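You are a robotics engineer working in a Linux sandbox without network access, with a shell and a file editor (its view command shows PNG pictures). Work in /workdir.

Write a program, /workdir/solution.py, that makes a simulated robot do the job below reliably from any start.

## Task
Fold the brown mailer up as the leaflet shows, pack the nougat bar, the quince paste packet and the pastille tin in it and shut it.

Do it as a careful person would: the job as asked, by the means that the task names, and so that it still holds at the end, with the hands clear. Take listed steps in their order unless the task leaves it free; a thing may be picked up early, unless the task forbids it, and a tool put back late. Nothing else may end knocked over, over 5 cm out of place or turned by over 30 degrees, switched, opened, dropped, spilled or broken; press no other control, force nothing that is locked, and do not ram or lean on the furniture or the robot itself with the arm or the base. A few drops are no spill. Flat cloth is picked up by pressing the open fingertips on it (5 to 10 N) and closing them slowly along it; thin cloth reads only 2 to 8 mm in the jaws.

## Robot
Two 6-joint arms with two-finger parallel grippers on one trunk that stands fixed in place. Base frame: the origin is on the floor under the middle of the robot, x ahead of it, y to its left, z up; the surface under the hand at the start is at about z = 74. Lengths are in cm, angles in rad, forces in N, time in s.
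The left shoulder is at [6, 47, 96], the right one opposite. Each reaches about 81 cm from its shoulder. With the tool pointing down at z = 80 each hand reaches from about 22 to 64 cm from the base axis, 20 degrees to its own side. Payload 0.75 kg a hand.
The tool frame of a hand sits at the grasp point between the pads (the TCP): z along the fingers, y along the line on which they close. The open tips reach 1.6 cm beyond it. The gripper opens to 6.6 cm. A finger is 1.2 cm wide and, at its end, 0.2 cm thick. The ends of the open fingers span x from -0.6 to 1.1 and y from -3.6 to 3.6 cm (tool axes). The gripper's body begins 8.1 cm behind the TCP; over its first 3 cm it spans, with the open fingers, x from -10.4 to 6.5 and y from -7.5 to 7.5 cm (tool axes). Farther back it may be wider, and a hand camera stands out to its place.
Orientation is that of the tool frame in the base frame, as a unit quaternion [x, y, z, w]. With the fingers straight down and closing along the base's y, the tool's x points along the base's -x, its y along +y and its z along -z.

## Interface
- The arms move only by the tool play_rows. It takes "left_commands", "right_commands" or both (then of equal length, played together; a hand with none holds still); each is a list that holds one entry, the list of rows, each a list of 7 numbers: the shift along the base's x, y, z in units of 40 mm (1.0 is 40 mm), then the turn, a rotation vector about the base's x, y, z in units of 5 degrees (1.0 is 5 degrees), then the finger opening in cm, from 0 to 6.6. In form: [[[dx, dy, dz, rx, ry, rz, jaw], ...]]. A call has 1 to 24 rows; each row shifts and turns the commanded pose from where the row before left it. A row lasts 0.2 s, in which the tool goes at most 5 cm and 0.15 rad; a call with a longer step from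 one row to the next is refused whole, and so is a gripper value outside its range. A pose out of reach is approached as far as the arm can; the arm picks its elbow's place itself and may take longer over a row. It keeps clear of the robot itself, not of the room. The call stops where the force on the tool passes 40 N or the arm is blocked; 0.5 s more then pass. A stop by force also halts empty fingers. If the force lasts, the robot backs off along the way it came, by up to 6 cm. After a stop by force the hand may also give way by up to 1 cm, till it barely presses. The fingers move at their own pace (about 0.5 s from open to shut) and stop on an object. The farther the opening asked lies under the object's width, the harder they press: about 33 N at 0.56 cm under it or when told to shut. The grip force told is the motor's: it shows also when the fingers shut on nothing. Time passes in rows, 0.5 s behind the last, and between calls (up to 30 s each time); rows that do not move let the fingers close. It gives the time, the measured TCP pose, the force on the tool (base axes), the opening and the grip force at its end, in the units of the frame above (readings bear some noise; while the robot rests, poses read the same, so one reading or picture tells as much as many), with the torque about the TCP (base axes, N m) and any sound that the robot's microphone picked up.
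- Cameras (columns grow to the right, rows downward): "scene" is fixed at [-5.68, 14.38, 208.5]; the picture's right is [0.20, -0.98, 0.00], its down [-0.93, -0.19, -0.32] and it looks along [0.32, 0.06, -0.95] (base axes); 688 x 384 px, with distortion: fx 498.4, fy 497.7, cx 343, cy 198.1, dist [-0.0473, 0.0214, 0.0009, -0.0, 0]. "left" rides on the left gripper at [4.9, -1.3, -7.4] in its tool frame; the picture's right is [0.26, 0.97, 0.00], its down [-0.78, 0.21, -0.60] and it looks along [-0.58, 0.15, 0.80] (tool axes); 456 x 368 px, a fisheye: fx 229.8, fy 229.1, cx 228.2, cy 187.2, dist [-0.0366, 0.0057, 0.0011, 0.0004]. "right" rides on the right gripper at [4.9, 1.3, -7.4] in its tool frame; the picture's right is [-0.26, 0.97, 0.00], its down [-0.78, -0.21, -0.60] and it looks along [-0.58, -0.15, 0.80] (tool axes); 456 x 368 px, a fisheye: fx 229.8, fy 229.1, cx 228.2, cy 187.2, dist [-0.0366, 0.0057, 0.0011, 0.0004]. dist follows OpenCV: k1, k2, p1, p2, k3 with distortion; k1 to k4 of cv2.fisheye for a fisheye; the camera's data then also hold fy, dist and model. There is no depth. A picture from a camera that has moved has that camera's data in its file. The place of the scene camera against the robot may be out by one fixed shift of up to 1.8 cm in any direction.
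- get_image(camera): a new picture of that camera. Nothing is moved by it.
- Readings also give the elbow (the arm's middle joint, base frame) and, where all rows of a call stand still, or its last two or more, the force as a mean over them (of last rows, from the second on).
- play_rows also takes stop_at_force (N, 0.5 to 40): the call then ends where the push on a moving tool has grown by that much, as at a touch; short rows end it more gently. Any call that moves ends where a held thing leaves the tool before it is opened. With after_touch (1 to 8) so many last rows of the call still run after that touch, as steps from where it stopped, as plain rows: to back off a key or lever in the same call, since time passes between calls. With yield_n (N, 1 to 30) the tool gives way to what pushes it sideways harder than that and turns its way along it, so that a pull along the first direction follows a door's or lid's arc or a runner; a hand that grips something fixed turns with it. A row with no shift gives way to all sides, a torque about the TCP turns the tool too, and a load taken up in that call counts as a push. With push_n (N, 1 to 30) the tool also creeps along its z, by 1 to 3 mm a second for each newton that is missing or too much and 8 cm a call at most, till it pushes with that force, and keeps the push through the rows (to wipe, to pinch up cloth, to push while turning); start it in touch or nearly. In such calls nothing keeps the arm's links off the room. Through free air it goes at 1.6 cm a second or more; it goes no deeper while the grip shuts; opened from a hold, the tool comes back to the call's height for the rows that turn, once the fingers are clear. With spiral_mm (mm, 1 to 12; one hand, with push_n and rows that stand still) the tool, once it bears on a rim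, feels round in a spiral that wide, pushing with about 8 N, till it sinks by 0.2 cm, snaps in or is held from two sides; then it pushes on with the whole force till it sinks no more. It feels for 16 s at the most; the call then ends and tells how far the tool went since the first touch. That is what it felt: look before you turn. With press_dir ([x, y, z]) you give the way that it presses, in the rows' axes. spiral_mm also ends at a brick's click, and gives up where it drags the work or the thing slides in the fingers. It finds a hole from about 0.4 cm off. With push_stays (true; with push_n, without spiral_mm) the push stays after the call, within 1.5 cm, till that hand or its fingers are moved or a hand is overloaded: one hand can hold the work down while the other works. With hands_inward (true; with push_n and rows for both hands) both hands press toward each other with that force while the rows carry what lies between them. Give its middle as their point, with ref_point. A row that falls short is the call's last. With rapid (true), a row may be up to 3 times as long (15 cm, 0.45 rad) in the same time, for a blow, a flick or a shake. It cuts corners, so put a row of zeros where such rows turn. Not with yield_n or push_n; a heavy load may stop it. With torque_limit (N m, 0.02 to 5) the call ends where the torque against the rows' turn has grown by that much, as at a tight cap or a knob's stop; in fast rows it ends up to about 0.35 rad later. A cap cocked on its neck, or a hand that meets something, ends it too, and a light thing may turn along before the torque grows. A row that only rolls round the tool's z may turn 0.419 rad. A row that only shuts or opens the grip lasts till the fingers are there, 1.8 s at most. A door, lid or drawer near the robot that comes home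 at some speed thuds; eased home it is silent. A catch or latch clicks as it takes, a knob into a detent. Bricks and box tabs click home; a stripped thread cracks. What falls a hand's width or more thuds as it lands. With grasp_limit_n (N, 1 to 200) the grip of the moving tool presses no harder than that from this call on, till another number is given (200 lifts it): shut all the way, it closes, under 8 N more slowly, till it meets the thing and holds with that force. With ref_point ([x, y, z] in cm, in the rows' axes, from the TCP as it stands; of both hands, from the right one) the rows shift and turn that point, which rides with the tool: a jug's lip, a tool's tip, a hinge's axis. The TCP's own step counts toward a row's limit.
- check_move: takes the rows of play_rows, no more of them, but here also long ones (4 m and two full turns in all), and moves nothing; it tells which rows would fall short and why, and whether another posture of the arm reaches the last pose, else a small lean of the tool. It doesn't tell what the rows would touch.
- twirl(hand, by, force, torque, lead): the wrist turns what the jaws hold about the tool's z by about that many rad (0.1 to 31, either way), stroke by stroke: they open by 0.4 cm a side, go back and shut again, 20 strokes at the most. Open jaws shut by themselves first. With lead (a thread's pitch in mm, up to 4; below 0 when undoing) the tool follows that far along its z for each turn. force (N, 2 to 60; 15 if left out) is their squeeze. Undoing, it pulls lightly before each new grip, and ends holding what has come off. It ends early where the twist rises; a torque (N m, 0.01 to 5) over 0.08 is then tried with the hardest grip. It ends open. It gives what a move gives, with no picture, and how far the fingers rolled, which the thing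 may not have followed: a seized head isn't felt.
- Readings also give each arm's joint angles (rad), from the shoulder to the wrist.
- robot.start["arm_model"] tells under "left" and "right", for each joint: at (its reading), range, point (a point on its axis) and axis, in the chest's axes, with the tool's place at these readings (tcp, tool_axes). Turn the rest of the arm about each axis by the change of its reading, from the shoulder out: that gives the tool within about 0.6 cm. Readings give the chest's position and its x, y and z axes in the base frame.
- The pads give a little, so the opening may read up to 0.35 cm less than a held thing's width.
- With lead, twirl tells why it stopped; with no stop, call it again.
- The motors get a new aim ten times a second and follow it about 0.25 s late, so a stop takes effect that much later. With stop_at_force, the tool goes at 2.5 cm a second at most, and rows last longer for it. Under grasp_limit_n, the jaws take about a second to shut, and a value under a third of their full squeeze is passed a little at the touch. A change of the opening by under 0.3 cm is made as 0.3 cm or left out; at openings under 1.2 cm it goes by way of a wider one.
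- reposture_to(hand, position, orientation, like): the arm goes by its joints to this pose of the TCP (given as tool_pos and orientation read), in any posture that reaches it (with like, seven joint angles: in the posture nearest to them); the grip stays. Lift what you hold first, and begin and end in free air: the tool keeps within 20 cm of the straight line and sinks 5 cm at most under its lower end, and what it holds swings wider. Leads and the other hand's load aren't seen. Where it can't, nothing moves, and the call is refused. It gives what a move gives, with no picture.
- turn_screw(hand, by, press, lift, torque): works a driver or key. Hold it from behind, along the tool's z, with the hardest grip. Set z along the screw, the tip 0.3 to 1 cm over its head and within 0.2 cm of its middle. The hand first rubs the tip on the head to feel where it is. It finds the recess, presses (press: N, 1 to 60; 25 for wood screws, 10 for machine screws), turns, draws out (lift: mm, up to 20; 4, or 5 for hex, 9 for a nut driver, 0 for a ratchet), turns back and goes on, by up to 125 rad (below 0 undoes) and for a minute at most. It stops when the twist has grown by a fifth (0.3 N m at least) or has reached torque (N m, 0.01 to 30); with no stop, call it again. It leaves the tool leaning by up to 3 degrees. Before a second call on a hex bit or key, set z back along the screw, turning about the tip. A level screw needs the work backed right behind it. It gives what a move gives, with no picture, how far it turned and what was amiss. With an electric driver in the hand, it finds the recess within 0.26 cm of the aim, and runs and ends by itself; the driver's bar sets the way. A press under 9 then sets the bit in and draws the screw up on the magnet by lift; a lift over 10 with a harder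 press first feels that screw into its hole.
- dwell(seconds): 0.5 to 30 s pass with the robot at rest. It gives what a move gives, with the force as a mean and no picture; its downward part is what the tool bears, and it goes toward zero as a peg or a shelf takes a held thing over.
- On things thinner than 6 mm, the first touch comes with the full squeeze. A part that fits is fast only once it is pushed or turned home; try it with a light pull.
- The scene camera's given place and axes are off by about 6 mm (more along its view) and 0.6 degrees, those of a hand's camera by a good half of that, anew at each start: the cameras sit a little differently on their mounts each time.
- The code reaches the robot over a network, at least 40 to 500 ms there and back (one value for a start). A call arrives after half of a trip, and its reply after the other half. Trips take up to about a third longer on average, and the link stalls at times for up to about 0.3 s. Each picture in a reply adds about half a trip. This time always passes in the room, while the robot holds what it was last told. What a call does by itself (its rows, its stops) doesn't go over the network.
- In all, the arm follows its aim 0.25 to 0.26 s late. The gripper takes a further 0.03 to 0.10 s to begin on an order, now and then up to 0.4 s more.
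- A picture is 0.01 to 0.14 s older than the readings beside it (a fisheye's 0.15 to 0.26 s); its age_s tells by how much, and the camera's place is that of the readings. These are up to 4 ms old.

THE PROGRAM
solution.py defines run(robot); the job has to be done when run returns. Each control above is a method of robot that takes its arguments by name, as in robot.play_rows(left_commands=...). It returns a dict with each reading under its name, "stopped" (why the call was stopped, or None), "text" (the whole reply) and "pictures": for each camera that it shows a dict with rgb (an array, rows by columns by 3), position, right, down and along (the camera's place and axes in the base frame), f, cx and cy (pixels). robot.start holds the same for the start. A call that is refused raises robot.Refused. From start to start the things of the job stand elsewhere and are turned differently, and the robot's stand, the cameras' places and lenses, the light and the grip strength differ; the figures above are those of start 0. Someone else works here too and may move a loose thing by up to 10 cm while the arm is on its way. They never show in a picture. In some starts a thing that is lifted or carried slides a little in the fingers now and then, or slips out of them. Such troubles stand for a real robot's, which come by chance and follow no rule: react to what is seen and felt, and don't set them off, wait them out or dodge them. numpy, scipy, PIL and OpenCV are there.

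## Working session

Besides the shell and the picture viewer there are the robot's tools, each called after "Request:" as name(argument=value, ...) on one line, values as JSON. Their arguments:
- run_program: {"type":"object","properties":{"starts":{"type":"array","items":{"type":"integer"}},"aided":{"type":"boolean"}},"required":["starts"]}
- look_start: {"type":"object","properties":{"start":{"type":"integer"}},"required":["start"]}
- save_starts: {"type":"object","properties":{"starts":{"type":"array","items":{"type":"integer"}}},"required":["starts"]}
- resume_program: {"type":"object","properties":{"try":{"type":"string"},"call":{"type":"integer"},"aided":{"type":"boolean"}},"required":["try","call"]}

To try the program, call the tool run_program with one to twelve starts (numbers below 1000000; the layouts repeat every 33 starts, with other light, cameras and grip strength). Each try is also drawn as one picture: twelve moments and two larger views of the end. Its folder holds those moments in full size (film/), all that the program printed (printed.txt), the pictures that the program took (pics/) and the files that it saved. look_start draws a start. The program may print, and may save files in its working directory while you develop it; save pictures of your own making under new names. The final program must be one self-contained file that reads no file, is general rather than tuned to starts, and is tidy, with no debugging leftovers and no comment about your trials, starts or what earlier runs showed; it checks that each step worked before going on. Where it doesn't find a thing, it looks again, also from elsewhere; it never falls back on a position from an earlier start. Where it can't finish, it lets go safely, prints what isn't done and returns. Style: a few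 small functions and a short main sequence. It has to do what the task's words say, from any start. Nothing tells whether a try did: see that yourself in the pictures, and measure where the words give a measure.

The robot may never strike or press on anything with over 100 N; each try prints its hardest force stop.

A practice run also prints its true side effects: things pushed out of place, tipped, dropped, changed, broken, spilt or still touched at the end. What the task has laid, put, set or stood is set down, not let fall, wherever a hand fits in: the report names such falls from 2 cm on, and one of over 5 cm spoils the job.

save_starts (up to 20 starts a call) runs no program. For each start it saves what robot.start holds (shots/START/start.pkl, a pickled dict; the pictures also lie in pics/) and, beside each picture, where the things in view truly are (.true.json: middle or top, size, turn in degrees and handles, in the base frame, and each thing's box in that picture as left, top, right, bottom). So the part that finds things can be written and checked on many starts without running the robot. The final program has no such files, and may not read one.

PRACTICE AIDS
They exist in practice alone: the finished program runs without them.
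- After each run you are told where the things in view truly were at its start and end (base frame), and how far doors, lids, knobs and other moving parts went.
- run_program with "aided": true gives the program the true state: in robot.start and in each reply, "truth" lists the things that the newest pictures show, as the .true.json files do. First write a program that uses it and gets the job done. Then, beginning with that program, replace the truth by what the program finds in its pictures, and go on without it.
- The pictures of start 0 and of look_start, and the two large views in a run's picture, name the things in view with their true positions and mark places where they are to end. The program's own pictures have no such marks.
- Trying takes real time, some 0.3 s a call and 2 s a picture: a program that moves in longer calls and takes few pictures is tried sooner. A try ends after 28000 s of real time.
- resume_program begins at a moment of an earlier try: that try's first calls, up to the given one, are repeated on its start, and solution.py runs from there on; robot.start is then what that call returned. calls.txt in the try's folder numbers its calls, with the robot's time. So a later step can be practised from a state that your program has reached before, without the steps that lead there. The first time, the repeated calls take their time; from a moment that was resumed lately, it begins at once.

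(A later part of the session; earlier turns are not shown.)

```bash
cd /workdir && sed -n 1,420p solution.py
```

```text
"""Fold the brown mailer, pack the three goods in it and shut it.

The mailer is a model of hinged panels that is fitted to the pictures after each step; a step that fell short is repeated.
Lengths are in cm and the creases' angles in degrees. In the mailer's frame u points to its right, v to its lid and z up.
"""
import re
from collections import namedtuple
from contextlib import suppress
from itertools import zip_longest

import numpy as np
import cv2
from scipy.optimize import least_squares
from scipy.spatial.transform import Rotation as Rot

X, Y, Z = np.eye(3)
HANDS = ('left', 'right')
JOINTS = [0, 1, 3, 4, 5, 6]                 # the readings list one joint that is fixed
TIP = np.array([0.4, 0.0, 1.55])            # middle of the fingers' ends, in tool axes
SLACK = np.array([0.003, 0.016, 0.008, 0.002, 0.005, 0.002])   # lag of each joint by friction, rad
STIFF = np.array([350, 265, 227, 60, 60, 30]) * 100            # of each joint, N cm per rad
BULK = np.array([(-0.8, 7.5, -9.7), (-0.8, -7.5, -9.7), (-10.8, 0, -9.7), (6.1, 0, -9.7)])   # the gripper's body, from TIP


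class Failed(Exception):
    pass


def unit(v):
    return np.asarray(v, float) / np.linalg.norm(v)


def turn(axis, deg):
    return cv2.Rodrigues(unit(axis) * np.radians(deg))[0]


def frame(z, y):
    z = unit(z)
    y = unit(y - z * np.dot(y, z))
    return np.column_stack([np.cross(y, z), y, z])


def rotvec(R):
    return Rot.from_matrix(R).as_rotvec()


class Arm:
    """Kinematics of one arm, and what it was last told."""

    def __init__(self, start, hand):
        model, chest = start['arm_model'][hand], np.array(start['chest position'])
        self.q0 = np.array(model['at'])[JOINTS]
        self.range = np.array(model['range'])[JOINTS]
        self.points = np.array(model['point'])[JOINTS] + chest
        self.axes = np.array([unit(model['axis'][j]) for j in JOINTS])
        self.cross = [np.cross(np.eye(3), a) for a in self.axes]
        self.R0 = Rot.from_matrix(np.array(model['tool_axes']).T).as_matrix()
        self.tip0 = np.array(model['tcp']) + chest + self.R0 @ TIP
        self.hand = hand
        self.zero = np.zeros(6)             # true joint angles less their readings
        self.caution = 0                    # cm more to keep off the stand, once the arm has been stopped there
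        self.read(start)
        self.forget()

    def read(self, reply):
        R = Rot.from_quat(reply[self.hand + '_orientation']).as_matrix()
        q = np.array(reply[self.hand + '_joint angles'])[JOINTS]
        self.q = self.ik(reply[self.hand + '_tool_pos'] + R @ TIP, R, q)[0] if abs(q[4]) > 0.3 else q
        self.opening = reply[self.hand + '_opening']
        self.force = np.array(reply[self.hand + '_force'])

    def fk(self, q):
        R, t, points, axes = np.eye(3), np.zeros(3), [], []
        for a, K, p, d in zip(self.axes, self.cross, self.points, q - self.q0):
            points.append(R @ p + t)
            axes.append(R @ a)
            step = np.eye(3) + np.sin(d) * K + (1 - np.cos(d)) * K @ K
            t, R = t + R @ (p - step @ p), R @ step
        tip, axes = R @ self.tip0 + t, np.array(axes)
        return tip, R @ self.R0, np.vstack([np.cross(axes, tip - np.array(points)).T, axes.T])

    def ik(self, tip, R, q):
        for _ in range(60):
            p, S, J = self.fk(q)
            miss = np.r_[tip - p, 20 * rotvec(R @ S.T)]
            if np.abs(miss).max() < 2e-3:
                break
            J[3:] *= 20
            d = np.linalg.solve(J.T @ J + 0.05 * np.eye(6), J.T @ miss)
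            q = q + d * min(1, 0.3 / np.abs(d).max())
        return q, np.abs(miss).max()

    def posture(self, tip, R):
        """Joint angles for a pose, with the wrist bent the usual way; None if it is out of reach."""
        for roll, spin in ((0, 0), (0, 2), (0, -2), (1.5, -1), (-1.5, 1)):
            q, miss = self.ik(tip, R, np.array([0.8 if self.hand == 'right' else -0.8, 0.5, 1.3, roll, 1.2, spin]))
            if q[4] < 0:
                q = q * [1, 1, 1, 1, -1, 1] + [0, 0, 0, np.pi, 0, np.pi]
            q = (q + np.pi) % (2 * np.pi) - np.pi
            if miss < 0.1 and self.allows(q, 0.03):
                return q
        return None

    def fits(self, tip, R):
        """Whether a pose is within reach, off the wrist's dead point and clear of the robot's stand."""
        if any(x - self.caution < (20 if abs(y) > 33 else 17.5 if z < 85 else 14.5) for x, y, z in tip + BULK @ R.T):
            return False
        q = self.posture(tip, R)
        return q is not None and q[4] > 0.25 and self.allows(q, 0.07)

    def allows(self, q, margin=0):
        return np.all(q - self.zero > self.range[:, 0] + margin) and np.all(q - self.zero < self.range[:, 1] - margin)

    def pose(self):
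        return self.fk(self.q + self.zero)[:2]

    def forget(self):
        """Take the command to lie where the arm is, as it does at the start and after a stop."""
        self.told = self.goal = self.turned = self.q    # the command, the same less friction, and where it last turned
        self.way = np.zeros(6)
        self.aim = (*self.pose(), min(6.6, self.opening), np.zeros(3))

    def settle(self):
        """In free air the readings tell where the command lies."""
        sliding = np.abs(self.goal - self.turned) > 0.01
        self.told = self.q + np.where(sliding, SLACK * self.way, np.clip(self.told - self.q, -SLACK, SLACK))
        self.goal = self.q

    def solve(self, poses):
        """Joint readings for these true poses, plus what the soft joints give under each push."""
        q, goals = self.q + self.zero, []
        for tip, R, _, push in poses:
            q, miss = self.ik(tip, R, q)
            if miss > 0.3 or not self.allows(q):
                raise Failed(f'the {self.hand} hand cannot reach {np.round(tip)}')
            goals.append(q - self.zero + push @ self.fk(q)[2][:3] / STIFF)
        return goals

    def rows(self, goals, poses):
        """Rows that lead the rubbing joints through these goals."""
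        rows, (p0, R0, _) = [], self.fk(self.told)
        for goal, pose in zip(goals, poses):
            change = goal - self.goal
            moved = (np.abs(change) > 0.003) | (change * self.way > 0)
            self.turned = np.where(moved & (change * self.way <= 0), self.goal, self.turned)
            self.way, self.goal = np.where(moved, np.sign(change), self.way), np.where(moved, goal, self.goal)
            self.told, self.aim = goal + SLACK * self.way, pose
            p, R, _ = self.fk(self.told)
            shift, spin = (p - R @ TIP) - (p0 - R0 @ TIP), rotvec(R @ R0.T)
            cut = min(1, 4.9 / (np.linalg.norm(shift) + 1e-9), 0.148 / (np.linalg.norm(spin) + 1e-9))
            rows.append([float(v) for v in (*shift * cut / 4, *np.degrees(spin) * cut / 5, np.clip(pose[2], 0, 6.6))])
            R1 = Rot.from_rotvec(spin * cut).as_matrix() @ R0
            p0, R0 = p0 - R0 @ TIP + shift * cut + R1 @ TIP, R1
        self.told = self.ik(p0, R0, self.told)[0]
        return rows


def spread(paths, step, angle):
    """Cut the hands' paths into common steps."""
    n = max(map(len, paths.values()))
    paths = {h: p + [p[-1]] * (n - len(p)) for h, p in paths.items()}
    out = {h: [] for h in paths}
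    for k in range(1, n):
        legs = {h: (p[k - 1], p[k], rotvec(p[k][1] @ p[k - 1][1].T)) for h, p in paths.items()}
        size = max(max(np.linalg.norm(b[0] - a[0]) / step, np.linalg.norm(w) / angle, np.linalg.norm(b[3] - a[3]) / 6)
                   for a, b, w in legs.values())
        for t in np.linspace(0, 1, 1 + max(1, int(size + 0.999)))[1:]:
            for h, (a, b, w) in legs.items():
                tip, jaw, push = (a[i] + (b[i] - a[i]) * t for i in (0, 2, 3))
                out[h].append((tip, Rot.from_rotvec(w * t).as_matrix() @ a[1], jaw, push))
    return out


class Body:
    """Both arms, moved by the true poses of their fingertips."""

    def __init__(self, robot):
        self.robot = robot
        self.arm = {h: Arm(robot.start, h) for h in HANDS}
        self.heard = ''

    def note(self, reply):
        for hand, arm in self.arm.items():
            arm.read(reply)
            if re.search(hand + " hand out of reach.*robot's body", reply['text']):
                arm.caution = min(3, arm.caution + 1)
        self.heard += reply['text']

    def move(self, paths, step=2.5, angle=0.11, rest=0, free=False, may_stop=False, **options):
        """Take each hand through its waypoints (tip, R, jaw, push); None or a missing item stays as it was."""
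        full = {h: [self.arm[h].aim] for h in paths}
        for h, path in paths.items():
            for point in path:
                full[h].append(tuple(a if b is None else b for a, b in zip_longest(full[h][-1], point)))
        poses = {h: p + p[-1:] * rest for h, p in spread(full, step, angle).items()}
        goals = {h: self.arm[h].solve(p) for h, p in poses.items()}
        k = 0
        while k < len(next(iter(poses.values()))):
            rows = {h + '_commands': [self.arm[h].rows(goals[h][k:k + 24], poses[h][k:k + 24])] for h in paths}
            reply = self.robot.play_rows(**rows, **options)
            self.note(reply)
            stop = reply['stopped'] or 'out of reach' * ('out of reach' in reply['text'])
            if stop:
                self.regain(paths, HANDS if reply['stopped'] else paths)
            if slip := re.search(r'row (\d+).*left the tool', stop):    # card may slide in the fingers: go on
                k += int(slip[1])
            elif not stop:
                k += 24
            elif may_stop:
                return
            else:
                raise Failed(f'a move was stopped: {stop}')
        for h in paths if free else ():
            self.arm[h].settle()

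    def regain(self, moving, cancelled):
        """A stop cancels the commands of both hands: give an idle hand its push back."""
        pushes = {h: [self.arm[h].aim] for h in cancelled if h not in moving and self.arm[h].aim[3].any()}
        for hand in cancelled:
            self.arm[hand].forget()
        if pushes:
            self.move(pushes, may_stop=True)

    def grip(self, hand, jaw, **options):
        """Move the fingers alone. With the wrist bent under a load the robot reports a stop, which does no harm."""
        self.move({hand: [(None, None, jaw)]}, may_stop=True, **options)
        self.arm[hand].aim = (*self.arm[hand].aim[:2], jaw, self.arm[hand].aim[3])

    def travel(self, paths, **options):
        """A quick move through free air."""
        self.move({h: self.swing(h, *path[0][:3]) + path[1:] for h, path in paths.items()},
                  step=4, angle=0.14, rest=1, free=True, **options)

    def swing(self, hand, tip, R, jaw):
        """Waypoints to a pose by way of the joints, so that the wrist turns the way it can."""
        arm = self.arm[hand]
        q0, q1 = arm.q + arm.zero, arm.posture(tip, R)
        if q1 is None:
            raise Failed(f'the {hand} hand cannot reach {np.round(tip)}')
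        path = []
        for t in np.linspace(0, 1, int(np.abs(q1 - q0).max() / 0.1) + 2)[1:]:
            p, S, _ = arm.fk(q0 + t * (q1 - q0))
            path.append((np.r_[p[:2], max(p[2], arm.aim[0][2] * (1 - t) + tip[2] * t)], S, jaw))
        return path


# ---- Seeing the mailer and the goods ----

TABLE = 74.0
CARD = 0.27
THICK = 1.6                                 # of all three goods
GOODS = {                                   # length, width, range of hue, least saturation
    'pastille tin': (7.2, 4.8, (240, 290), 0.22),
    'quince paste packet': (8.5, 4.5, (5, 29), 0.36),
    'nougat bar': (11, 3.6, (40, 66), 0.45)}
CELL = 0.2
GRID = np.stack(np.meshgrid(np.arange(6, 86, CELL), np.arange(-64, 72, CELL), [0.0]), -1)[:, :, 0]


def panels():
    """The blank's panels as (parent, outline), in cm with u to the right and v toward the lid.

    Outlines run anticlockwise and begin with their crease."""
    found = {
        'base': (None, [(-9.33, -5.65), (9.33, -5.65), (9.33, 5.65), (-9.33, 5.65)]),
        'front': ('base', [(9, -5.65), (-9, -5.65), (-9, -12.1), (9, -12.1)]),
        'back': ('base', [(-9, 5.65), (9, 5.65), (9, 12.14), (-9, 12.14)]),
        'lid': ('back', [(-8.25, 12.14), (8.25, 12.14), (8.25, 23.1), (-8.25, 23.1)]),
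        'tuck': ('lid', [(-7.85, 23.1), (7.85, 23.1), (7.75, 27.6), (7.1, 28.7), (5.9, 29.15), (-5.9, 29.15),
                         (-7.1, 28.7), (-7.75, 27.6)])}
    ear = [(9, 12.0), (9, 6.0), (14.35, 6.05), (14.35, 10.35), (12.2, 11.7)]
    half = {
        'outer': ('base', [(9.33, 5.8), (9.33, -5.8), (15.84, -5.8), (15.84, 5.8)]),
        'top': ('outer', [(15.84, 5.45), (15.84, -5.45), (16.5, -5.45), (16.5, 5.45)]),
        'inner': ('top', [(16.5, 5.4), (16.5, -5.4), (22.92, -5.1), (22.92, 5.1)]),
        'front ear': ('front', [(u, -v) for u, v in ear[1::-1] + ear[:1:-1]]),
        'back ear': ('back', ear),
        'wing': ('lid', [(8.25, 22.65), (8.25, 12.55), (9.5, 12.7), (10.6, 13.3), (11.9, 14.3), (13, 15.7),
                         (13.9, 17.1), (13.9, 20.6)])}
    for name, (parent, outline) in half.items():
        mirrored = [(-u, v) for u, v in outline[1::-1] + outline[:1:-1]]
        for side, points in (('right ', outline), ('left ', mirrored)):
            found[side + name] = (side + parent if parent in half else parent, points)
    return {name: (parent, np.array(points, float)) for name, (parent, points) in found.items()}


PANELS = panels()
CREASES = list(PANELS)[1:]


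def rim(outline, gap=0.5):
    """Points along an outline, with the outward normal at each."""
    points, normals = [], []
    for a, b in zip(outline, np.roll(outline, -1, 0)):
        n = max(1, int(np.linalg.norm(b - a) / gap))
        t = unit(b - a)
        points += [(*(a + (b - a) * (k + 0.5) / n), 0) for k in range(n)]
        normals += [(t[1], -t[0], 0)] * n
    return np.array(points), np.array(normals)


RIMS = {name: rim(outline) for name, (_, outline) in PANELS.items()}
CUTS = {name: points[normals @ normals[0] < 0.9] + Z * CARD / 2 for name, (points, normals) in RIMS.items()}
BORDERS = {name: np.vstack([np.linspace((*a, CARD / 2), (*b, CARD / 2), 1 + int(np.linalg.norm(b - a) / 4), False)
                            for a, b in zip(outline, np.roll(outline, -1, 0))]) for name, (_, outline) in PANELS.items()}


def fold(x):
    """Where each panel lies, as (R, t) for points of the flat blank, given the pose and the creases in x."""
    u, v, z, yaw = x['pose']
    place = {'base': (turn(Z, yaw), np.array([u, v, z]))}
    for name in CREASES:
        parent, outline = PANELS[name]
        R, t = place[parent]
        hinge, bend = np.array([*outline[0], CARD / 2]), turn([*(outline[1] - outline[0]), 0], x[name])
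        place[name] = R @ bend, t + R @ (hinge - bend @ hinge)
    return place


def cast(place, eye, points):
    """The first panel on the way from the eye to each point: how far (1 is at the point), and its normal."""
    near, normal = np.full(len(points), np.inf), np.zeros((len(points), 3))
    for name, (R, t) in place.items():
        outline = PANELS[name][1]
        origin, rays = (eye - t) @ R, (points - eye) @ R
        far = (CARD / 2 - origin[2]) / (rays[:, 2] + 1e-12)
        hits = origin[:2] + rays[:, :2] * far[:, None]
        edges = np.roll(outline, -1, 0) - outline
        inward = np.c_[-edges[:, 1], edges[:, 0]] / np.linalg.norm(edges, axis=1)[:, None]
        first = np.all(hits @ inward.T > (outline * inward).sum(1) - 0.12, axis=1) & (far > 0) & (far < near)
        near[first], normal[first] = far[first], R[:, 2]
    return near, normal


def grey(picture):
    """The colour that grey things have in this camera."""
    pixels = np.asarray(picture['rgb'], np.float32)[::3, ::3].reshape(-1, 3)
    pixels = pixels[(pixels.min(1) > 45) & (pixels.max(1) < 250)]
    tints, tint = np.log(pixels / pixels[:, 1:2]), np.zeros(3, np.float32)
    for width in (0.25, 0.15, 0.1, 0.06, 0.06):
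        tint = np.median(tints[np.abs(tints - tint).max(1) < width], 0)
    return np.exp(tint)


class View:
    """One picture, with the readings that place its camera."""

    def __init__(self, name, picture, arm=None, tint=1):
        self.name, self.data, self.arm = name, picture, arm
        self.at = np.array(picture['position'], float)
        self.axes = np.array([picture[k] for k in ('right', 'down', 'along')], float).T
        self.rgb = cv2.GaussianBlur(np.asarray(picture['rgb'], np.float32) / tint, (0, 0), 0.7)
        self.light = self.rgb.mean(-1)
        red, _, blue = np.moveaxis(np.asarray(picture['rgb']), -1, 0)
        self.glare = red > 245              # card that is overexposed gets its colour back
        washed = self.glare & (blue < 240) & (self.rgb[..., 2] > 165) & (self.rgb[..., 0] - self.rgb[..., 2] > 20)
        self.rgb[washed] = self.light[washed, None] * (1.19, 1.02, 0.79)
        self.warm = (self.rgb[..., 0] - self.rgb[..., 2]) / (self.rgb.sum(-1) + 15)
        if arm:
            self.q, self.opening = arm.q, arm.opening
            tip, R, _ = arm.fk(arm.q)
            self.at, self.axes = (self.at - tip) @ R, R.T @ self.axes

    def camera(self, x):
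        """The camera's place and axes in the base frame."""
        if not self.arm:
            return self.at + x['scene'][:3], Rot.from_rotvec(x['scene'][3:]).as_matrix() @ self.axes
        tip, R, _ = self.arm.fk(self.q + x[self.name + ' joints'])
        return tip + R @ (self.at + x[self.name + ' mount']), R @ self.axes

    def project(self, camera, points):
        a, b, depth = np.moveaxis((points - camera[0]) @ camera[1], -1, 0)
        k = self.data['dist']
        if self.data['model'] == 'fisheye':
            r = np.hypot(a, b) + 1e-9
            t = np.arctan2(r, depth)
            scale = t * np.polyval([k[3], k[2], k[1], k[0], 1], t * t) / r
            a, b = a * scale, b * scale
        else:
            a, b = a / depth, b / depth
            r2 = a * a + b * b
            scale = np.polyval([k[4], k[1], k[0], 1], r2)
            a, b = (a * scale + 2 * k[2] * a * b + k[3] * (r2 + 2 * a * a),
                    b * scale + 2 * k[3] * a * b + k[2] * (r2 + 2 * b * b))
        return np.stack([a * self.data['f'] + self.data['cx'], b * self.data['fy'] + self.data['cy']], -1)

    def overhead(self, x, z):
        """Hue, saturation and value of the level z, on the cells of GRID; black where it is out of sight."""
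        camera, points = self.camera(x), GRID + z * Z
        pixels = self.project(camera, points).astype(np.float32)
        sight = points - camera[0]
        pixels[sight @ camera[1][:, 2] < 0.5 * np.linalg.norm(sight, axis=-1)] = -9
        return cv2.cvtColor(cv2.remap(self.rgb / 255, pixels, None, cv2.INTER_LINEAR), cv2.COLOR_RGB2HSV)

    def across(self, camera, points, along, outward):
        """The pixels of points on an edge, and the edge's outward normal in the picture."""
        pixels = self.project(camera, points)
        t = self.project(camera, points + 0.05 * along) - pixels
        normal = t[:, ::-1] * [1, -1] / (np.linalg.norm(t, axis=1)[:, None] + 1e-9)
        out = ((self.project(camera, points + 0.05 * outward) - pixels) * normal).sum(1)
        return pixels, normal * np.where(out < 0, -1, 1)[:, None]

    def profiles(self, image, pixels, normal, reach):
        """The image just inside and just outside of each place up to `reach` pixels across an edge."""
        steps = np.arange(-reach - 1.5, reach + 1.6, 0.5)
        grid = (pixels[:, None] + normal[:, None] * steps[:, None]).astype(np.float32)
        values = cv2.remap(image, grid[..., 0], grid[..., 1], cv2.INTER_LINEAR)
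        return steps[3:-3], values[:, :-6], values[:, 6:]


def find_good(view, x, name):
    """A good's middle, its turn, and by how much its outline is off the true size; None if it doesn't show."""
    length, width, hues, least = GOODS[name]
    masks = [cv2.morphologyEx(cv2.inRange(view.overhead(x, z), (hues[0], least, 0.12), (hues[1], 1, 2)),
                              cv2.MORPH_CLOSE, np.ones((5, 5))) for z in (TABLE, TABLE + THICK)]
    mask = cv2.morphologyEx(masks[0] & masks[1], cv2.MORPH_OPEN, np.ones((4, 4)))
    found = []
    for outline in cv2.findContours(mask, cv2.RETR_EXTERNAL, cv2.CHAIN_APPROX_SIMPLE)[0]:
        middle, size, yaw = cv2.minAreaRect(outline)
        off = CELL * (np.sort(size) + 1) - (width, length)
```

```bash
cd /workdir && sed -n 420,860p solution.py
```

```text
        off = CELL * (np.sort(size) + 1) - (width, length)
        if cv2.contourArea(outline) * CELL ** 2 > 0.25 * length * width and off.max() < 2.5:
            found.append((GRID[0, 0] + CELL * np.array([*middle, 0]), yaw + 90 * (size[1] > size[0]), np.abs(off).max()))
    return min(found, key=lambda f: f[2], default=None)


def ends_off(view, x, name, tip, along):
    """By how much the far and the near end of a held good lie off their places for a grip at its middle."""
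    length, width, hues, least = GOODS[name]
    top = view.overhead(x, tip[2] - 0.45 + THICK)
    ahead, aside = (GRID - tip) @ along, (GRID - tip) @ np.cross(Z, along)
    mask = (abs(ahead) < length) & (abs(aside) < width / 2) & (cv2.inRange(top, (hues[0], least, 0.12), (hues[1], 1, 2)) > 0)
    ends = np.zeros(2)
    if mask.any():
        mask &= top[..., 1] > 0.6 * np.percentile(top[mask, 1], 80)     # card behind the good is paler
        ends = np.percentile(ahead[mask], (1, 99))
    return ends - (-length / 2, length / 2)


def brown(view, x):
    """A vote for each cell of GRID: 1 where the view shows card, -1 where it shows something else that is bright."""
    hue, saturation, value = np.moveaxis(view.overhead(x, TABLE), -1, 0)
    return (value > 0.22) * np.where((abs(hue - 34) < 7) & (abs(saturation - 0.36) < 0.15), 1, -1.0 * (value > 0.33))


def leaflet_side(views, x):
    """The side on which the leaflet stands, told by its drawings of brown card."""
    far = (GRID[..., 0] > 56) & (np.linalg.norm(GRID[..., :2] - x['pose'][:2], axis=-1) > 32)
    drawn = np.zeros(far.shape, np.uint8)
    for view in views:
        drawn |= cv2.morphologyEx(np.uint8(far & (brown(view, x) > 0)), cv2.MORPH_OPEN, np.ones((5, 5)))
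        if drawn.sum() * CELL ** 2 > 40:
            return 'left' if np.median(GRID[drawn > 0, 1]) > 5 else 'right'
    raise Failed('the leaflet is not to be seen')


def find_blank(views, x):
    """The pose at which the flat blank covers the most brown and the least bare table."""
    votes = sum(brown(view, x) for view in views)
    votes, cell, best = cv2.resize(np.float32(votes), None, fx=0.25, fy=0.25, interpolation=cv2.INTER_AREA), 4 * CELL, []
    for yaw in range(-180, 180, 4):
        stamp = np.zeros((81, 81), np.float32)
        for _, outline in PANELS.values():
            cv2.fillConvexPoly(stamp, np.int32(np.round(outline @ turn(Z, yaw)[:2, :2].T / cell + 40)), 1)
        _, score, _, cells = cv2.minMaxLoc(cv2.filter2D(votes, -1, stamp, borderType=cv2.BORDER_CONSTANT))
        best.append((score, *(GRID[0, 0, :2] + cell * (np.array(cells) + 0.375)), TABLE, yaw))
    return np.array(max(best)[1:])


def finger_edges(opening):
    """Points on the outline of the two fingers' ends from TIP, the way along it and the way out of it."""
    found = []
    for s in (-1, 1):
        near, far = (np.array([x, s * (opening / 2 - 0.07), 1.35]) - TIP for x in (0.98, -0.04))
        for p, along, out, span in ((far, near - far, (0, -s, 1), np.linspace(0.2, 0.8, 7)),
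                                    (near, (0.18, s * 0.5, -1), (1, s, 0), np.linspace(0.3, 3, 9)),
                                    (far, (-0.35, s * 0.09, -1), (-1, -s, 0), np.linspace(0.3, 3, 9))):
            found += [(p + np.array(along) * t, along, out) for t in span]
    return np.array(found, float).transpose(1, 0, 2)


def camera_mount(views):
    """How far a hand's camera sits off its stated place, from where the open fingers show."""
    shift = np.zeros(3)
    for reach in (24, 16, 10, 5, 3):
        found = []
        for view in views:
            points, along, out = finger_edges(view.opening)
            pixels, normal = view.across((view.at + shift, view.axes), points, along, out)
            steps, inside, outside = view.profiles(view.light, pixels, normal, reach)
            step = (outside - inside) / (outside + inside + 60)
            good = step.max(1) > 0.05
            found.append((view, points[good], (pixels + normal * steps[step.argmax(1), None])[good], normal[good]))

        def misses(s):
            return np.concatenate([((v.project((v.at + s, v.axes), p) - seen) * n).sum(1) for v, p, seen, n in found] + [s])
        shift = least_squares(misses, shift, loss='cauchy', f_scale=max(0.6, reach / 5)).x
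    return shift


def card_edges(view, x, reach, names=PANELS):
    """Match the panels' edges that should show with steps of colour or shade in the picture.

    Gives for each edge point its panel, its place on the blank, the matched pixel, the normal there and a weight."""
    place, camera = fold(x), view.camera(x)
    which = np.concatenate([[list(PANELS).index(n)] * len(RIMS[n][0]) for n in names])
    flat, out = (np.vstack([RIMS[n][k] for n in names]) for k in (0, 1))
    R, t = (np.array([place[n][k] for n in PANELS])[which] for k in (0, 1))
    out, face = np.einsum('nij,nj->ni', R, out), R[:, :, 2]
    sight = np.einsum('nij,nj->ni', R, flat) + t - camera[0]
    flat[:, 2] = CARD * (((sight * out).sum(1) > 0) == ((sight * face).sum(1) < 0))
    points = np.einsum('nij,nj->ni', R, flat) + t
    along, distance = np.cross(face, out), np.linalg.norm(sight, axis=1)
    aside = np.cross(sight, along)
    aside *= (np.sign((aside * out).sum(1)) / np.linalg.norm(aside, axis=1))[:, None]
    pixels, normal = view.across(camera, points, along, aside)
    behind, other = cast(place, camera[0], points + aside * 0.4)
    hidden = (1 - cast(place, camera[0], points + aside * 0.2)[0]) * distance > 0.8
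    free, stepped = np.isinf(behind), np.abs((other * face).sum(1)) < 0.87
    steps, inside, outside = view.profiles(view.warm, pixels, normal, reach)
    _, lit, beyond = view.profiles(view.light, pixels, normal, reach)
    card = (inside > 0.07) & (inside < 0.33) & (lit > 25)
    colour = (inside - outside) / 0.05 * (outside < 0.11) * (beyond > 0.62 * lit)
    shade = np.abs(lit - beyond) / (lit + beyond + 10) / 0.04 * (outside > 0.07) * (outside < 0.33)
    score = np.where(free[:, None], colour, shade) * card
    best = (np.minimum(score, 4 + 0.1 * score) * (1 - 0.3 * (steps / reach) ** 2)).argmax(1)
    shown = ~hidden & (free | stepped) & (view.profiles(view.light, pixels, normal, 0)[1][:, 0] > 12)
    weight = (score[np.arange(len(best)), best] > 1) * np.where(free, 1, 0.4)
    return [a[shown] for a in (which, flat, pixels + normal * steps[best, None], normal, weight)]


def fit(views, x, spread, reaches=(14, 8, 4, 2.5)):
    """Adjust the entries of x that `spread` names, with their uncertainties, till the model lies on the pictures.

    Gives the new x and the number of edge points that agree with it."""
    sizes = np.cumsum([np.size(x[k]) for k in spread])[:-1]
    scale = np.concatenate([np.broadcast_to(s, np.size(x[k])) for k, s in spread.items()])

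    def state(d):
        return {**x, **{k: x[k] + part.reshape(np.shape(x[k])) for k, part in zip(spread, np.split(d * scale, sizes))}}

    def misses(d):
        y = state(d)
        place = fold(y)
        R, t = (np.array([place[n][k] for n in PANELS]) for k in (0, 1))
        return np.concatenate([((view.project(view.camera(y), np.einsum('nij,nj->ni', R[which], flat) + t[which])
                                 - seen) * normal).sum(1) for view, (which, flat, seen, normal, _) in found])

    d = np.zeros(len(scale))
    for reach in reaches:
        found = [(view, card_edges(view, state(d), reach)) for view in views]
        weight = np.concatenate([edges[4] for _, edges in found])
        miss = misses(d)
        J = np.array([(misses(d + step) - miss) / 0.01 for step in np.eye(len(d)) * 0.01]).T
        start, width = d, reach
        for _ in range(12):
            width = max(0.8, reach / 6, width * 0.7)
            trust = 0.15 * weight / (1 + ((miss + J @ (d - start)) / width) ** 2) ** 2 / width
            d = np.linalg.solve(J.T * trust @ J + np.eye(len(d)), J.T * trust @ (J @ start - miss))
    return state(d), int(((np.abs(misses(d)) < 1.5) & (weight > 0)).sum())


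class Evidence:
    """What speaks for card in each pixel of a view, in square cm, and what for a cut edge."""

    def __init__(self, view, x):
        self.view, self.camera = view, view.camera(x)
        hue, shade = cv2.cvtColor(view.rgb, cv2.COLOR_RGB2HSV)[..., 0], np.log(view.light + 15)
        card = (view.warm > 0.07) & (view.warm < 0.3) & (view.light > 20) & (np.abs(hue - 34) < 9)
        usual = np.median(view.light[card] if card.any() else view.light + 1)
        bare = ((np.abs(view.warm) < 0.06) & ~view.glare) * np.clip((view.light / usual - 0.65) / 0.3, 0, 1)
        if view.arm:                        # the fingers may hide card
            points, along, _ = finger_edges(view.opening)
            for k in (7, 32):
                corners = points[[k, k + 9, k + 9, k]] + along[[k, k + 9, k + 9, k]] * [[-0.3], [-0.3], [8], [8]]
                cv2.fillPoly(bare, [np.int32(view.project((view.at + x[view.name + ' mount'], view.axes), corners))], 0)
        self.card = (1.1 * card - 0.1 - 0.7 * bare) * (np.linalg.norm(x['pose'][:3] - self.camera[0]) / view.data['f']) ** 2
        contrast = np.minimum(np.abs(shade - cv2.GaussianBlur(shade, (0, 0), 2)) / 0.04, 1)
        self.edge = cv2.GaussianBlur(contrast * card * bool(view.arm), (0, 0), 1.4)

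    def match(self, outlines, edges):
        mask = np.zeros(self.card.shape, np.uint8)
        pixels = np.clip(self.view.project(self.camera, np.vstack([*outlines, edges])), -900, 1500).astype(np.float32)
        *outlines, edges = np.split(pixels, np.cumsum([len(o) for o in outlines]))
        for outline in outlines:
            cv2.fillPoly(mask, [np.int32(outline * 16)], 1, cv2.LINE_4, 4)
        return (cv2.mean(self.card, mask)[0] * cv2.countNonZero(mask)
                + 1.5 * cv2.remap(self.edge, edges[None], None, cv2.INTER_LINEAR).sum())


def climb(score, x, moves, sizes):
    """Pattern search: make each of the moves, in shrinking sizes, for as long as that raises the score."""
    best = score(x)
    for size in sizes:
        for _ in range(6):
            before = best
            for move in moves:
                for sign in (size, -size):
                    y = {**x, **{k: x[k] + sign * np.array(d) for k, d in move.items()}}
                    if (value := score(y)) > best:
                        x, best = y, value
                        break
            if best < before + 1:
                break
    return x


def locate(views, x, now, offsets):
    """The mailer's pose and creases, which were x before a step and should be `now` after it, and their support.

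    The search begins at each of the offsets from the old pose."""
    evidence = [Evidence(view, x) for view in views]
    fast = [k for h in HANDS if x[h + ' outer'] > 80 and x[h + ' top'] > 45 and h + ' top' not in now
            for k in CREASES if k in ('front', 'back') or h in k and 'wing' not in k]
    loose = [k for k in CREASES if k not in fast and (k in now or abs(x[k]) > 25)]
    now = {k: now[k] for k in loose if k in now}
    slides = [{'pose': d} for d in ((1, 0, 0, 0), (0, 1, 0, 0), (0, 0, 0, 4), (0, 0.5, 0, -4), (0, 0.5, 0, 4))]
    bends = [{k: 8} for k in loose] + [{'back': 8, 'lid': -12}] * ('back' in loose and 'lid' in loose)

    def score(y):
        place = fold(y)
        outlines = [BORDERS[k] @ R.T + t for k, (R, t) in place.items()]
        edges = np.vstack([y['pose'][:3]] + [CUTS[k] @ place[k][0].T + place[k][1] for k in loose if 'ear' in k])
        odd = sum(min(abs(y[k] - x[k]), abs(y[k] - now.get(k, x[k]))) for k in loose)
        return sum(e.match(outlines, edges) for e in evidence) - 0.15 * odd

    starts = [{**y, 'pose': x['pose'] + d} for y in [{**x, **now}] + [x] * bool(now) for d in offsets]
    y = max((climb(score, y, slides, (4, 2, 1, 0.4)) for y in starts), key=score)
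    y = climb(score, y, slides + bends, (1, 0.4))
    for k, hoped in now.items():
        y = max(({**y, k: a} for a in [y[k], hoped, *np.arange(min(x[k], hoped) - 30, max(x[k], hoped) + 20, 4)]), key=score)
    y = climb(score, y, slides + bends, (1, 0.4, 0.2))
    return fit(views, y, {'pose': [0.4, 0.4, 0.001, 1.5], **dict.fromkeys(loose, 2.0)}, (6, 4, 2.5))


def unknown():
    x = {name: 0.0 for name in CREASES}
    for hand in HANDS:
        x.update({hand + ' joints': np.zeros(6), hand + ' mount': np.zeros(3)})
    return {**x, 'scene': np.zeros(6), 'pose': np.array([0, 0, TABLE, 0.0])}


# ---- Moving in the mailer's frame ----

SIDE = {'left': -1, 'right': 1}
OTHER = {'left': 'right', 'right': 'left'}
WATCH = np.array([18.5, -1, 15])            # where a hand waits, in the mailer's frame


def pose(x, y, yaw):
    return np.array([x, y, TABLE, yaw])


NEAR = pose(33.5, -0.5, -90)                # poses of the mailer at which both hands reach what they work on
FAR = pose(38.7, 1, -93)

# What depends on the side of the leaflet: the hand that has room at a wing; the mailer's poses for creasing the left
# flap, creasing that wing and folding the back; the most that y - x is on the table; and places out of the blank's way.
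Site = namedtuple('Site', 'lead flap wing back edge parking')
SITES = {
    'left': Site('right', pose(31.5, -0.3, -98), pose(31.5, -0.3, -98), FAR, np.inf,
                 ((48.5, -23), (42, 42), (31, 42), (42, 53), (31, 53))),
    'right': Site('left', pose(30, -2.5, -122), pose(31.5, 0.3, -82), pose(38.7, -1, -87), -23.5,
                  ((42, -46), (32, -53), (44, -55), (30, -40)))}


def tool(lean, tilt, eye=-Y):
    """Tool axes: the fingers lean `tilt` degrees off the vertical toward `lean`, the camera is on the side `eye`."""
    z = unit([*lean, 0]) * np.sin(np.radians(tilt)) - Z * np.cos(np.radians(tilt))
    return frame(z, np.cross(z, eye))


def polar(r, deg):
    return r * np.array([np.cos(np.radians(deg)), np.sin(np.radians(deg))])


def apart(p, q):
    return np.hypot(p[0] - q[0], p[1] - q[1])


def finger(point, R, jaw, side):
    """The waypoint that puts the tip of the finger toward `side` on a point."""
    return np.asarray(point, float) - R[:, 1] * np.sign(R[:, 1] @ side) * jaw / 2, R, jaw


def placed(hand, path, at):
    """Waypoints in the base frame for a mailer at this pose. They are given for the right hand, and mirrored for the left."""
    B, out = turn(Z, at[3]) * [SIDE[hand], 1, 1], []
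    for p, R, jaw, push in (tuple(w) + (None,) * (4 - len(w)) for w in path):
        out.append((None if p is None else at[:3] + B @ p,
                    None if R is None else B @ R * [1, SIDE[hand], 1], jaw, None if push is None else B @ push))
    return out


class Hands(Body):
    """Moves and looks in the mailer's frame."""

    def __init__(self, robot):
        super().__init__(robot)
        self.x = unknown()                  # the mailer's pose and creases, and the offsets of joints and cameras
        self.tint = {camera: grey(picture) for camera, picture in robot.start['pictures'].items()}
        self.site = None                    # how the table is laid out
        self.latched = []                   # the sides whose walls are finished
        self.again = 0                      # how often the step in hand has been tried before

    def axes(self, hand):
        return turn(Z, self.x['pose'][3]) * [SIDE[hand], 1, 1]

    def at(self, hand):
        return (self.arm[hand].pose()[0] - self.x['pose'][:3]) @ self.axes(hand)

    def go(self, hand, *path, **how):
        self.move({hand: placed(hand, path, self.x['pose'])}, **how)

    def fly(self, hand, *path):
        self.travel({hand: placed(hand, path, self.x['pose'])})

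    def wait(self, seconds):
        self.note(self.robot.dwell(seconds=seconds))

    def view(self, camera):
        reply = self.robot.get_image(camera=camera)
        self.heard += reply['text']
        return View(camera, reply['pictures'][camera], self.arm.get(camera), self.tint[camera])

    def look(self, *hands, now={}, offsets=(0,)):
        """Find the mailer again, from above and with these hands' cameras."""
        x, support = locate([self.view(camera) for camera in ('scene', *hands)], self.x, now, offsets)
        if support < 100 + 60 * len(hands):
            raise Failed('the mailer is not where it should be')
        self.x = x

    def survey(self, now={}):
        """Take the free hands off the work and look at it; if it is not there, search from higher up."""
        free = [h for h in HANDS if not self.holds(h)]
        try:
            self.away(*free)
            self.look(*free, now=now)
        except Failed:
            self.back_off()
            self.hover(36, 26)
            self.look(*HANDS, now=now, offsets=[(x, y, 0, yaw) for x in (-9, 0, 9) for y in (-12, 0, 12) for yaw in (-30, 0, 30)])
            self.away(*HANDS)
            self.look(*HANDS, now=now)

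    def calibrate(self):
        """Find the flat blank, and from pictures of it the offsets of the joints and the cameras; gives the pictures."""
        for higher in (0, 3, 6):
            x, views = dict(self.x), []
            for point, R in (((13, -3, 12), tool((-1, 0), 5)), ((17, 6, 7), tool((-1, 0), 40)),
                             ((14, 0, 10), tool((-1, 0.5), 15, X))):
                self.travel({h: placed(h, [(np.add(point, higher), R, 6.6)], pose(31.5, -0.3, -98)) for h in HANDS})
                views += [self.view(h) for h in HANDS]
            above = self.view('scene')
            for hand in HANDS:
                x[hand + ' mount'] = camera_mount([v for v in views if v.name == hand])
            x['pose'] = find_blank([above, *views], x)
            x, support = fit(views, x, {'pose': [2, 2, 0.001, 4], 'left joints': 0.03, 'right joints': 0.03},
                             (30, 20, 12, 6, 3, 2.5))
            if support > 500:
                break
        else:
            raise Failed('the blank is not to be seen')
        for hand, arm in self.arm.items():
            arm.zero = x[hand + ' joints']
            arm.aim = arm.pose() + arm.aim[2:]
        self.x, _ = fit([above], x, {'scene': [1.3, 1.3, 1.3, 0.01, 0.01, 0.01]}, (16, 10, 6, 3, 2.5))
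        return [above, *views]

    def hold(self, hand, u, v, R, force):
        """Press the card on the table with the shut fingers, and keep it so."""
        self.fly(hand, ((u, v, 10), R, 0), ((u, v, 3),))
        self.go(hand, ((u, v, 0.4),), (None, None, None, -force * Z), step=1.2)

    def holds(self, hand):
        return self.arm[hand].aim[3].any()

    def check_pinch(self, hand, what, least=0.1):
        if not least < self.arm[hand].opening < 1.6:
            raise Failed(f'the {hand} hand has not got the {what}')

    def let_go(self, hand, jaw=4):
        """Open a pinch and draw the fingers off along themselves."""
        self.go(hand, (None, None, None, 0 * Z), may_stop=True)
        self.grip(hand, jaw, grasp_limit_n=200, rest=1)
        tip, R = self.arm[hand].aim[:2]
        self.move({hand: [(tip - 8 * R[:, 2],)]}, free=True)

    def back_off(self):
        """Free both hands from whatever they were at."""
        for hand, arm in self.arm.items():
            with suppress(Failed):
                if arm.opening < 6 or self.at(hand)[2] < 12:
                    self.let_go(hand, 0 if arm.opening <= 0.1 else 5.5 if arm.opening < 0.7 else min(6.6, arm.opening + 2.5))

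    def away(self, *hands):
        """Lift hands off the work, and take them to their own sides, from where their cameras see the mailer."""
        lifts = {}
        for hand in hands:
            tip, out = self.arm[hand].aim[0], self.axes(hand)[:, 0]
            if tip[2] < TABLE + 13 or self.holds(hand):
                lifts[hand] = [(None, None, None, 0 * Z), (tip + 0.3 * out + 1.5 * Z,),
                               (tip + 2 * out + max(2, TABLE + 14 - tip[2]) * Z,)]
        with suppress(Failed):
            if lifts:
                self.move(lifts, free=True)
        within = np.clip(self.x['pose'], pose(30, -9, -105), pose(42, 16, -75))
        paths = {h: placed(h, [(WATCH, tool((-1, 0), 22), 6.6)], within) for h in hands}
        if paths := {h: path for h, path in paths.items() if np.linalg.norm(self.arm[h].aim[0] - path[0][0]) > 2}:
            self.travel(paths)

    def hover(self, x, y, hands=HANDS, eye=(-1, 0, 0)):
        """Take hands high up to their own sides, where they are in nobody's way and see much of the table."""
        flip = {h: np.array([1, -SIDE[h], 1]) for h in hands}
        self.travel({h: [(flip[h] * (x, y, TABLE + 24), tool((0, SIDE[h]), 12, flip[h] * eye), 6.6)] for h in hands})

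    def make_way(self, hand):
        """Take the other hand aside, so that this one has the table to itself."""
        self.hover(34, 36, [OTHER[hand]], (1, 0.4, 0))


# ---- The steps of the job ----

FLAT = {**dict.fromkeys(CREASES, 0.0), 'pose': np.zeros(4)}


def ramp(a, *knots):
    """Interpolate in a table whose first column is a."""
    return [np.interp(a, [k[0] for k in knots], column) for column in list(zip(*knots))[1:]]


def riding(panel, point, R, angles):
    """Where a point and axes given on the flat blank go when the creases take these angles."""
    S, t = fold({**FLAT, **angles})[panel]
    return S @ point + t, S @ R


def achieve(b, what, step, hand, least={}, now={}, tries=3):
    """Repeat a step till it ends well and the creases are found beyond `least`; `now` is where it should leave them."""
    for b.again in range(tries):
        try:
            step(b, hand)
            fault = None
        except Failed as why:
            fault = why
            b.back_off()
        b.survey(now)
        if not fault and all(b.x[name] > angle for name, angle in least.items()):
            return
        print(f'{what}: {fault or "not far enough"}')
    raise Failed(f'could not {what}')


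def glimpse(b, name):
    """A good as the camera that shows it best finds it, or None."""
    found = [find_good(b.view(camera), b.x, name) for camera in ('scene', *HANDS)]
    return min(filter(None, found), key=lambda f: f[2], default=None)


def seek(b, name):
    """A good's middle and turn; if no camera shows it, the hands look from above the table."""
```

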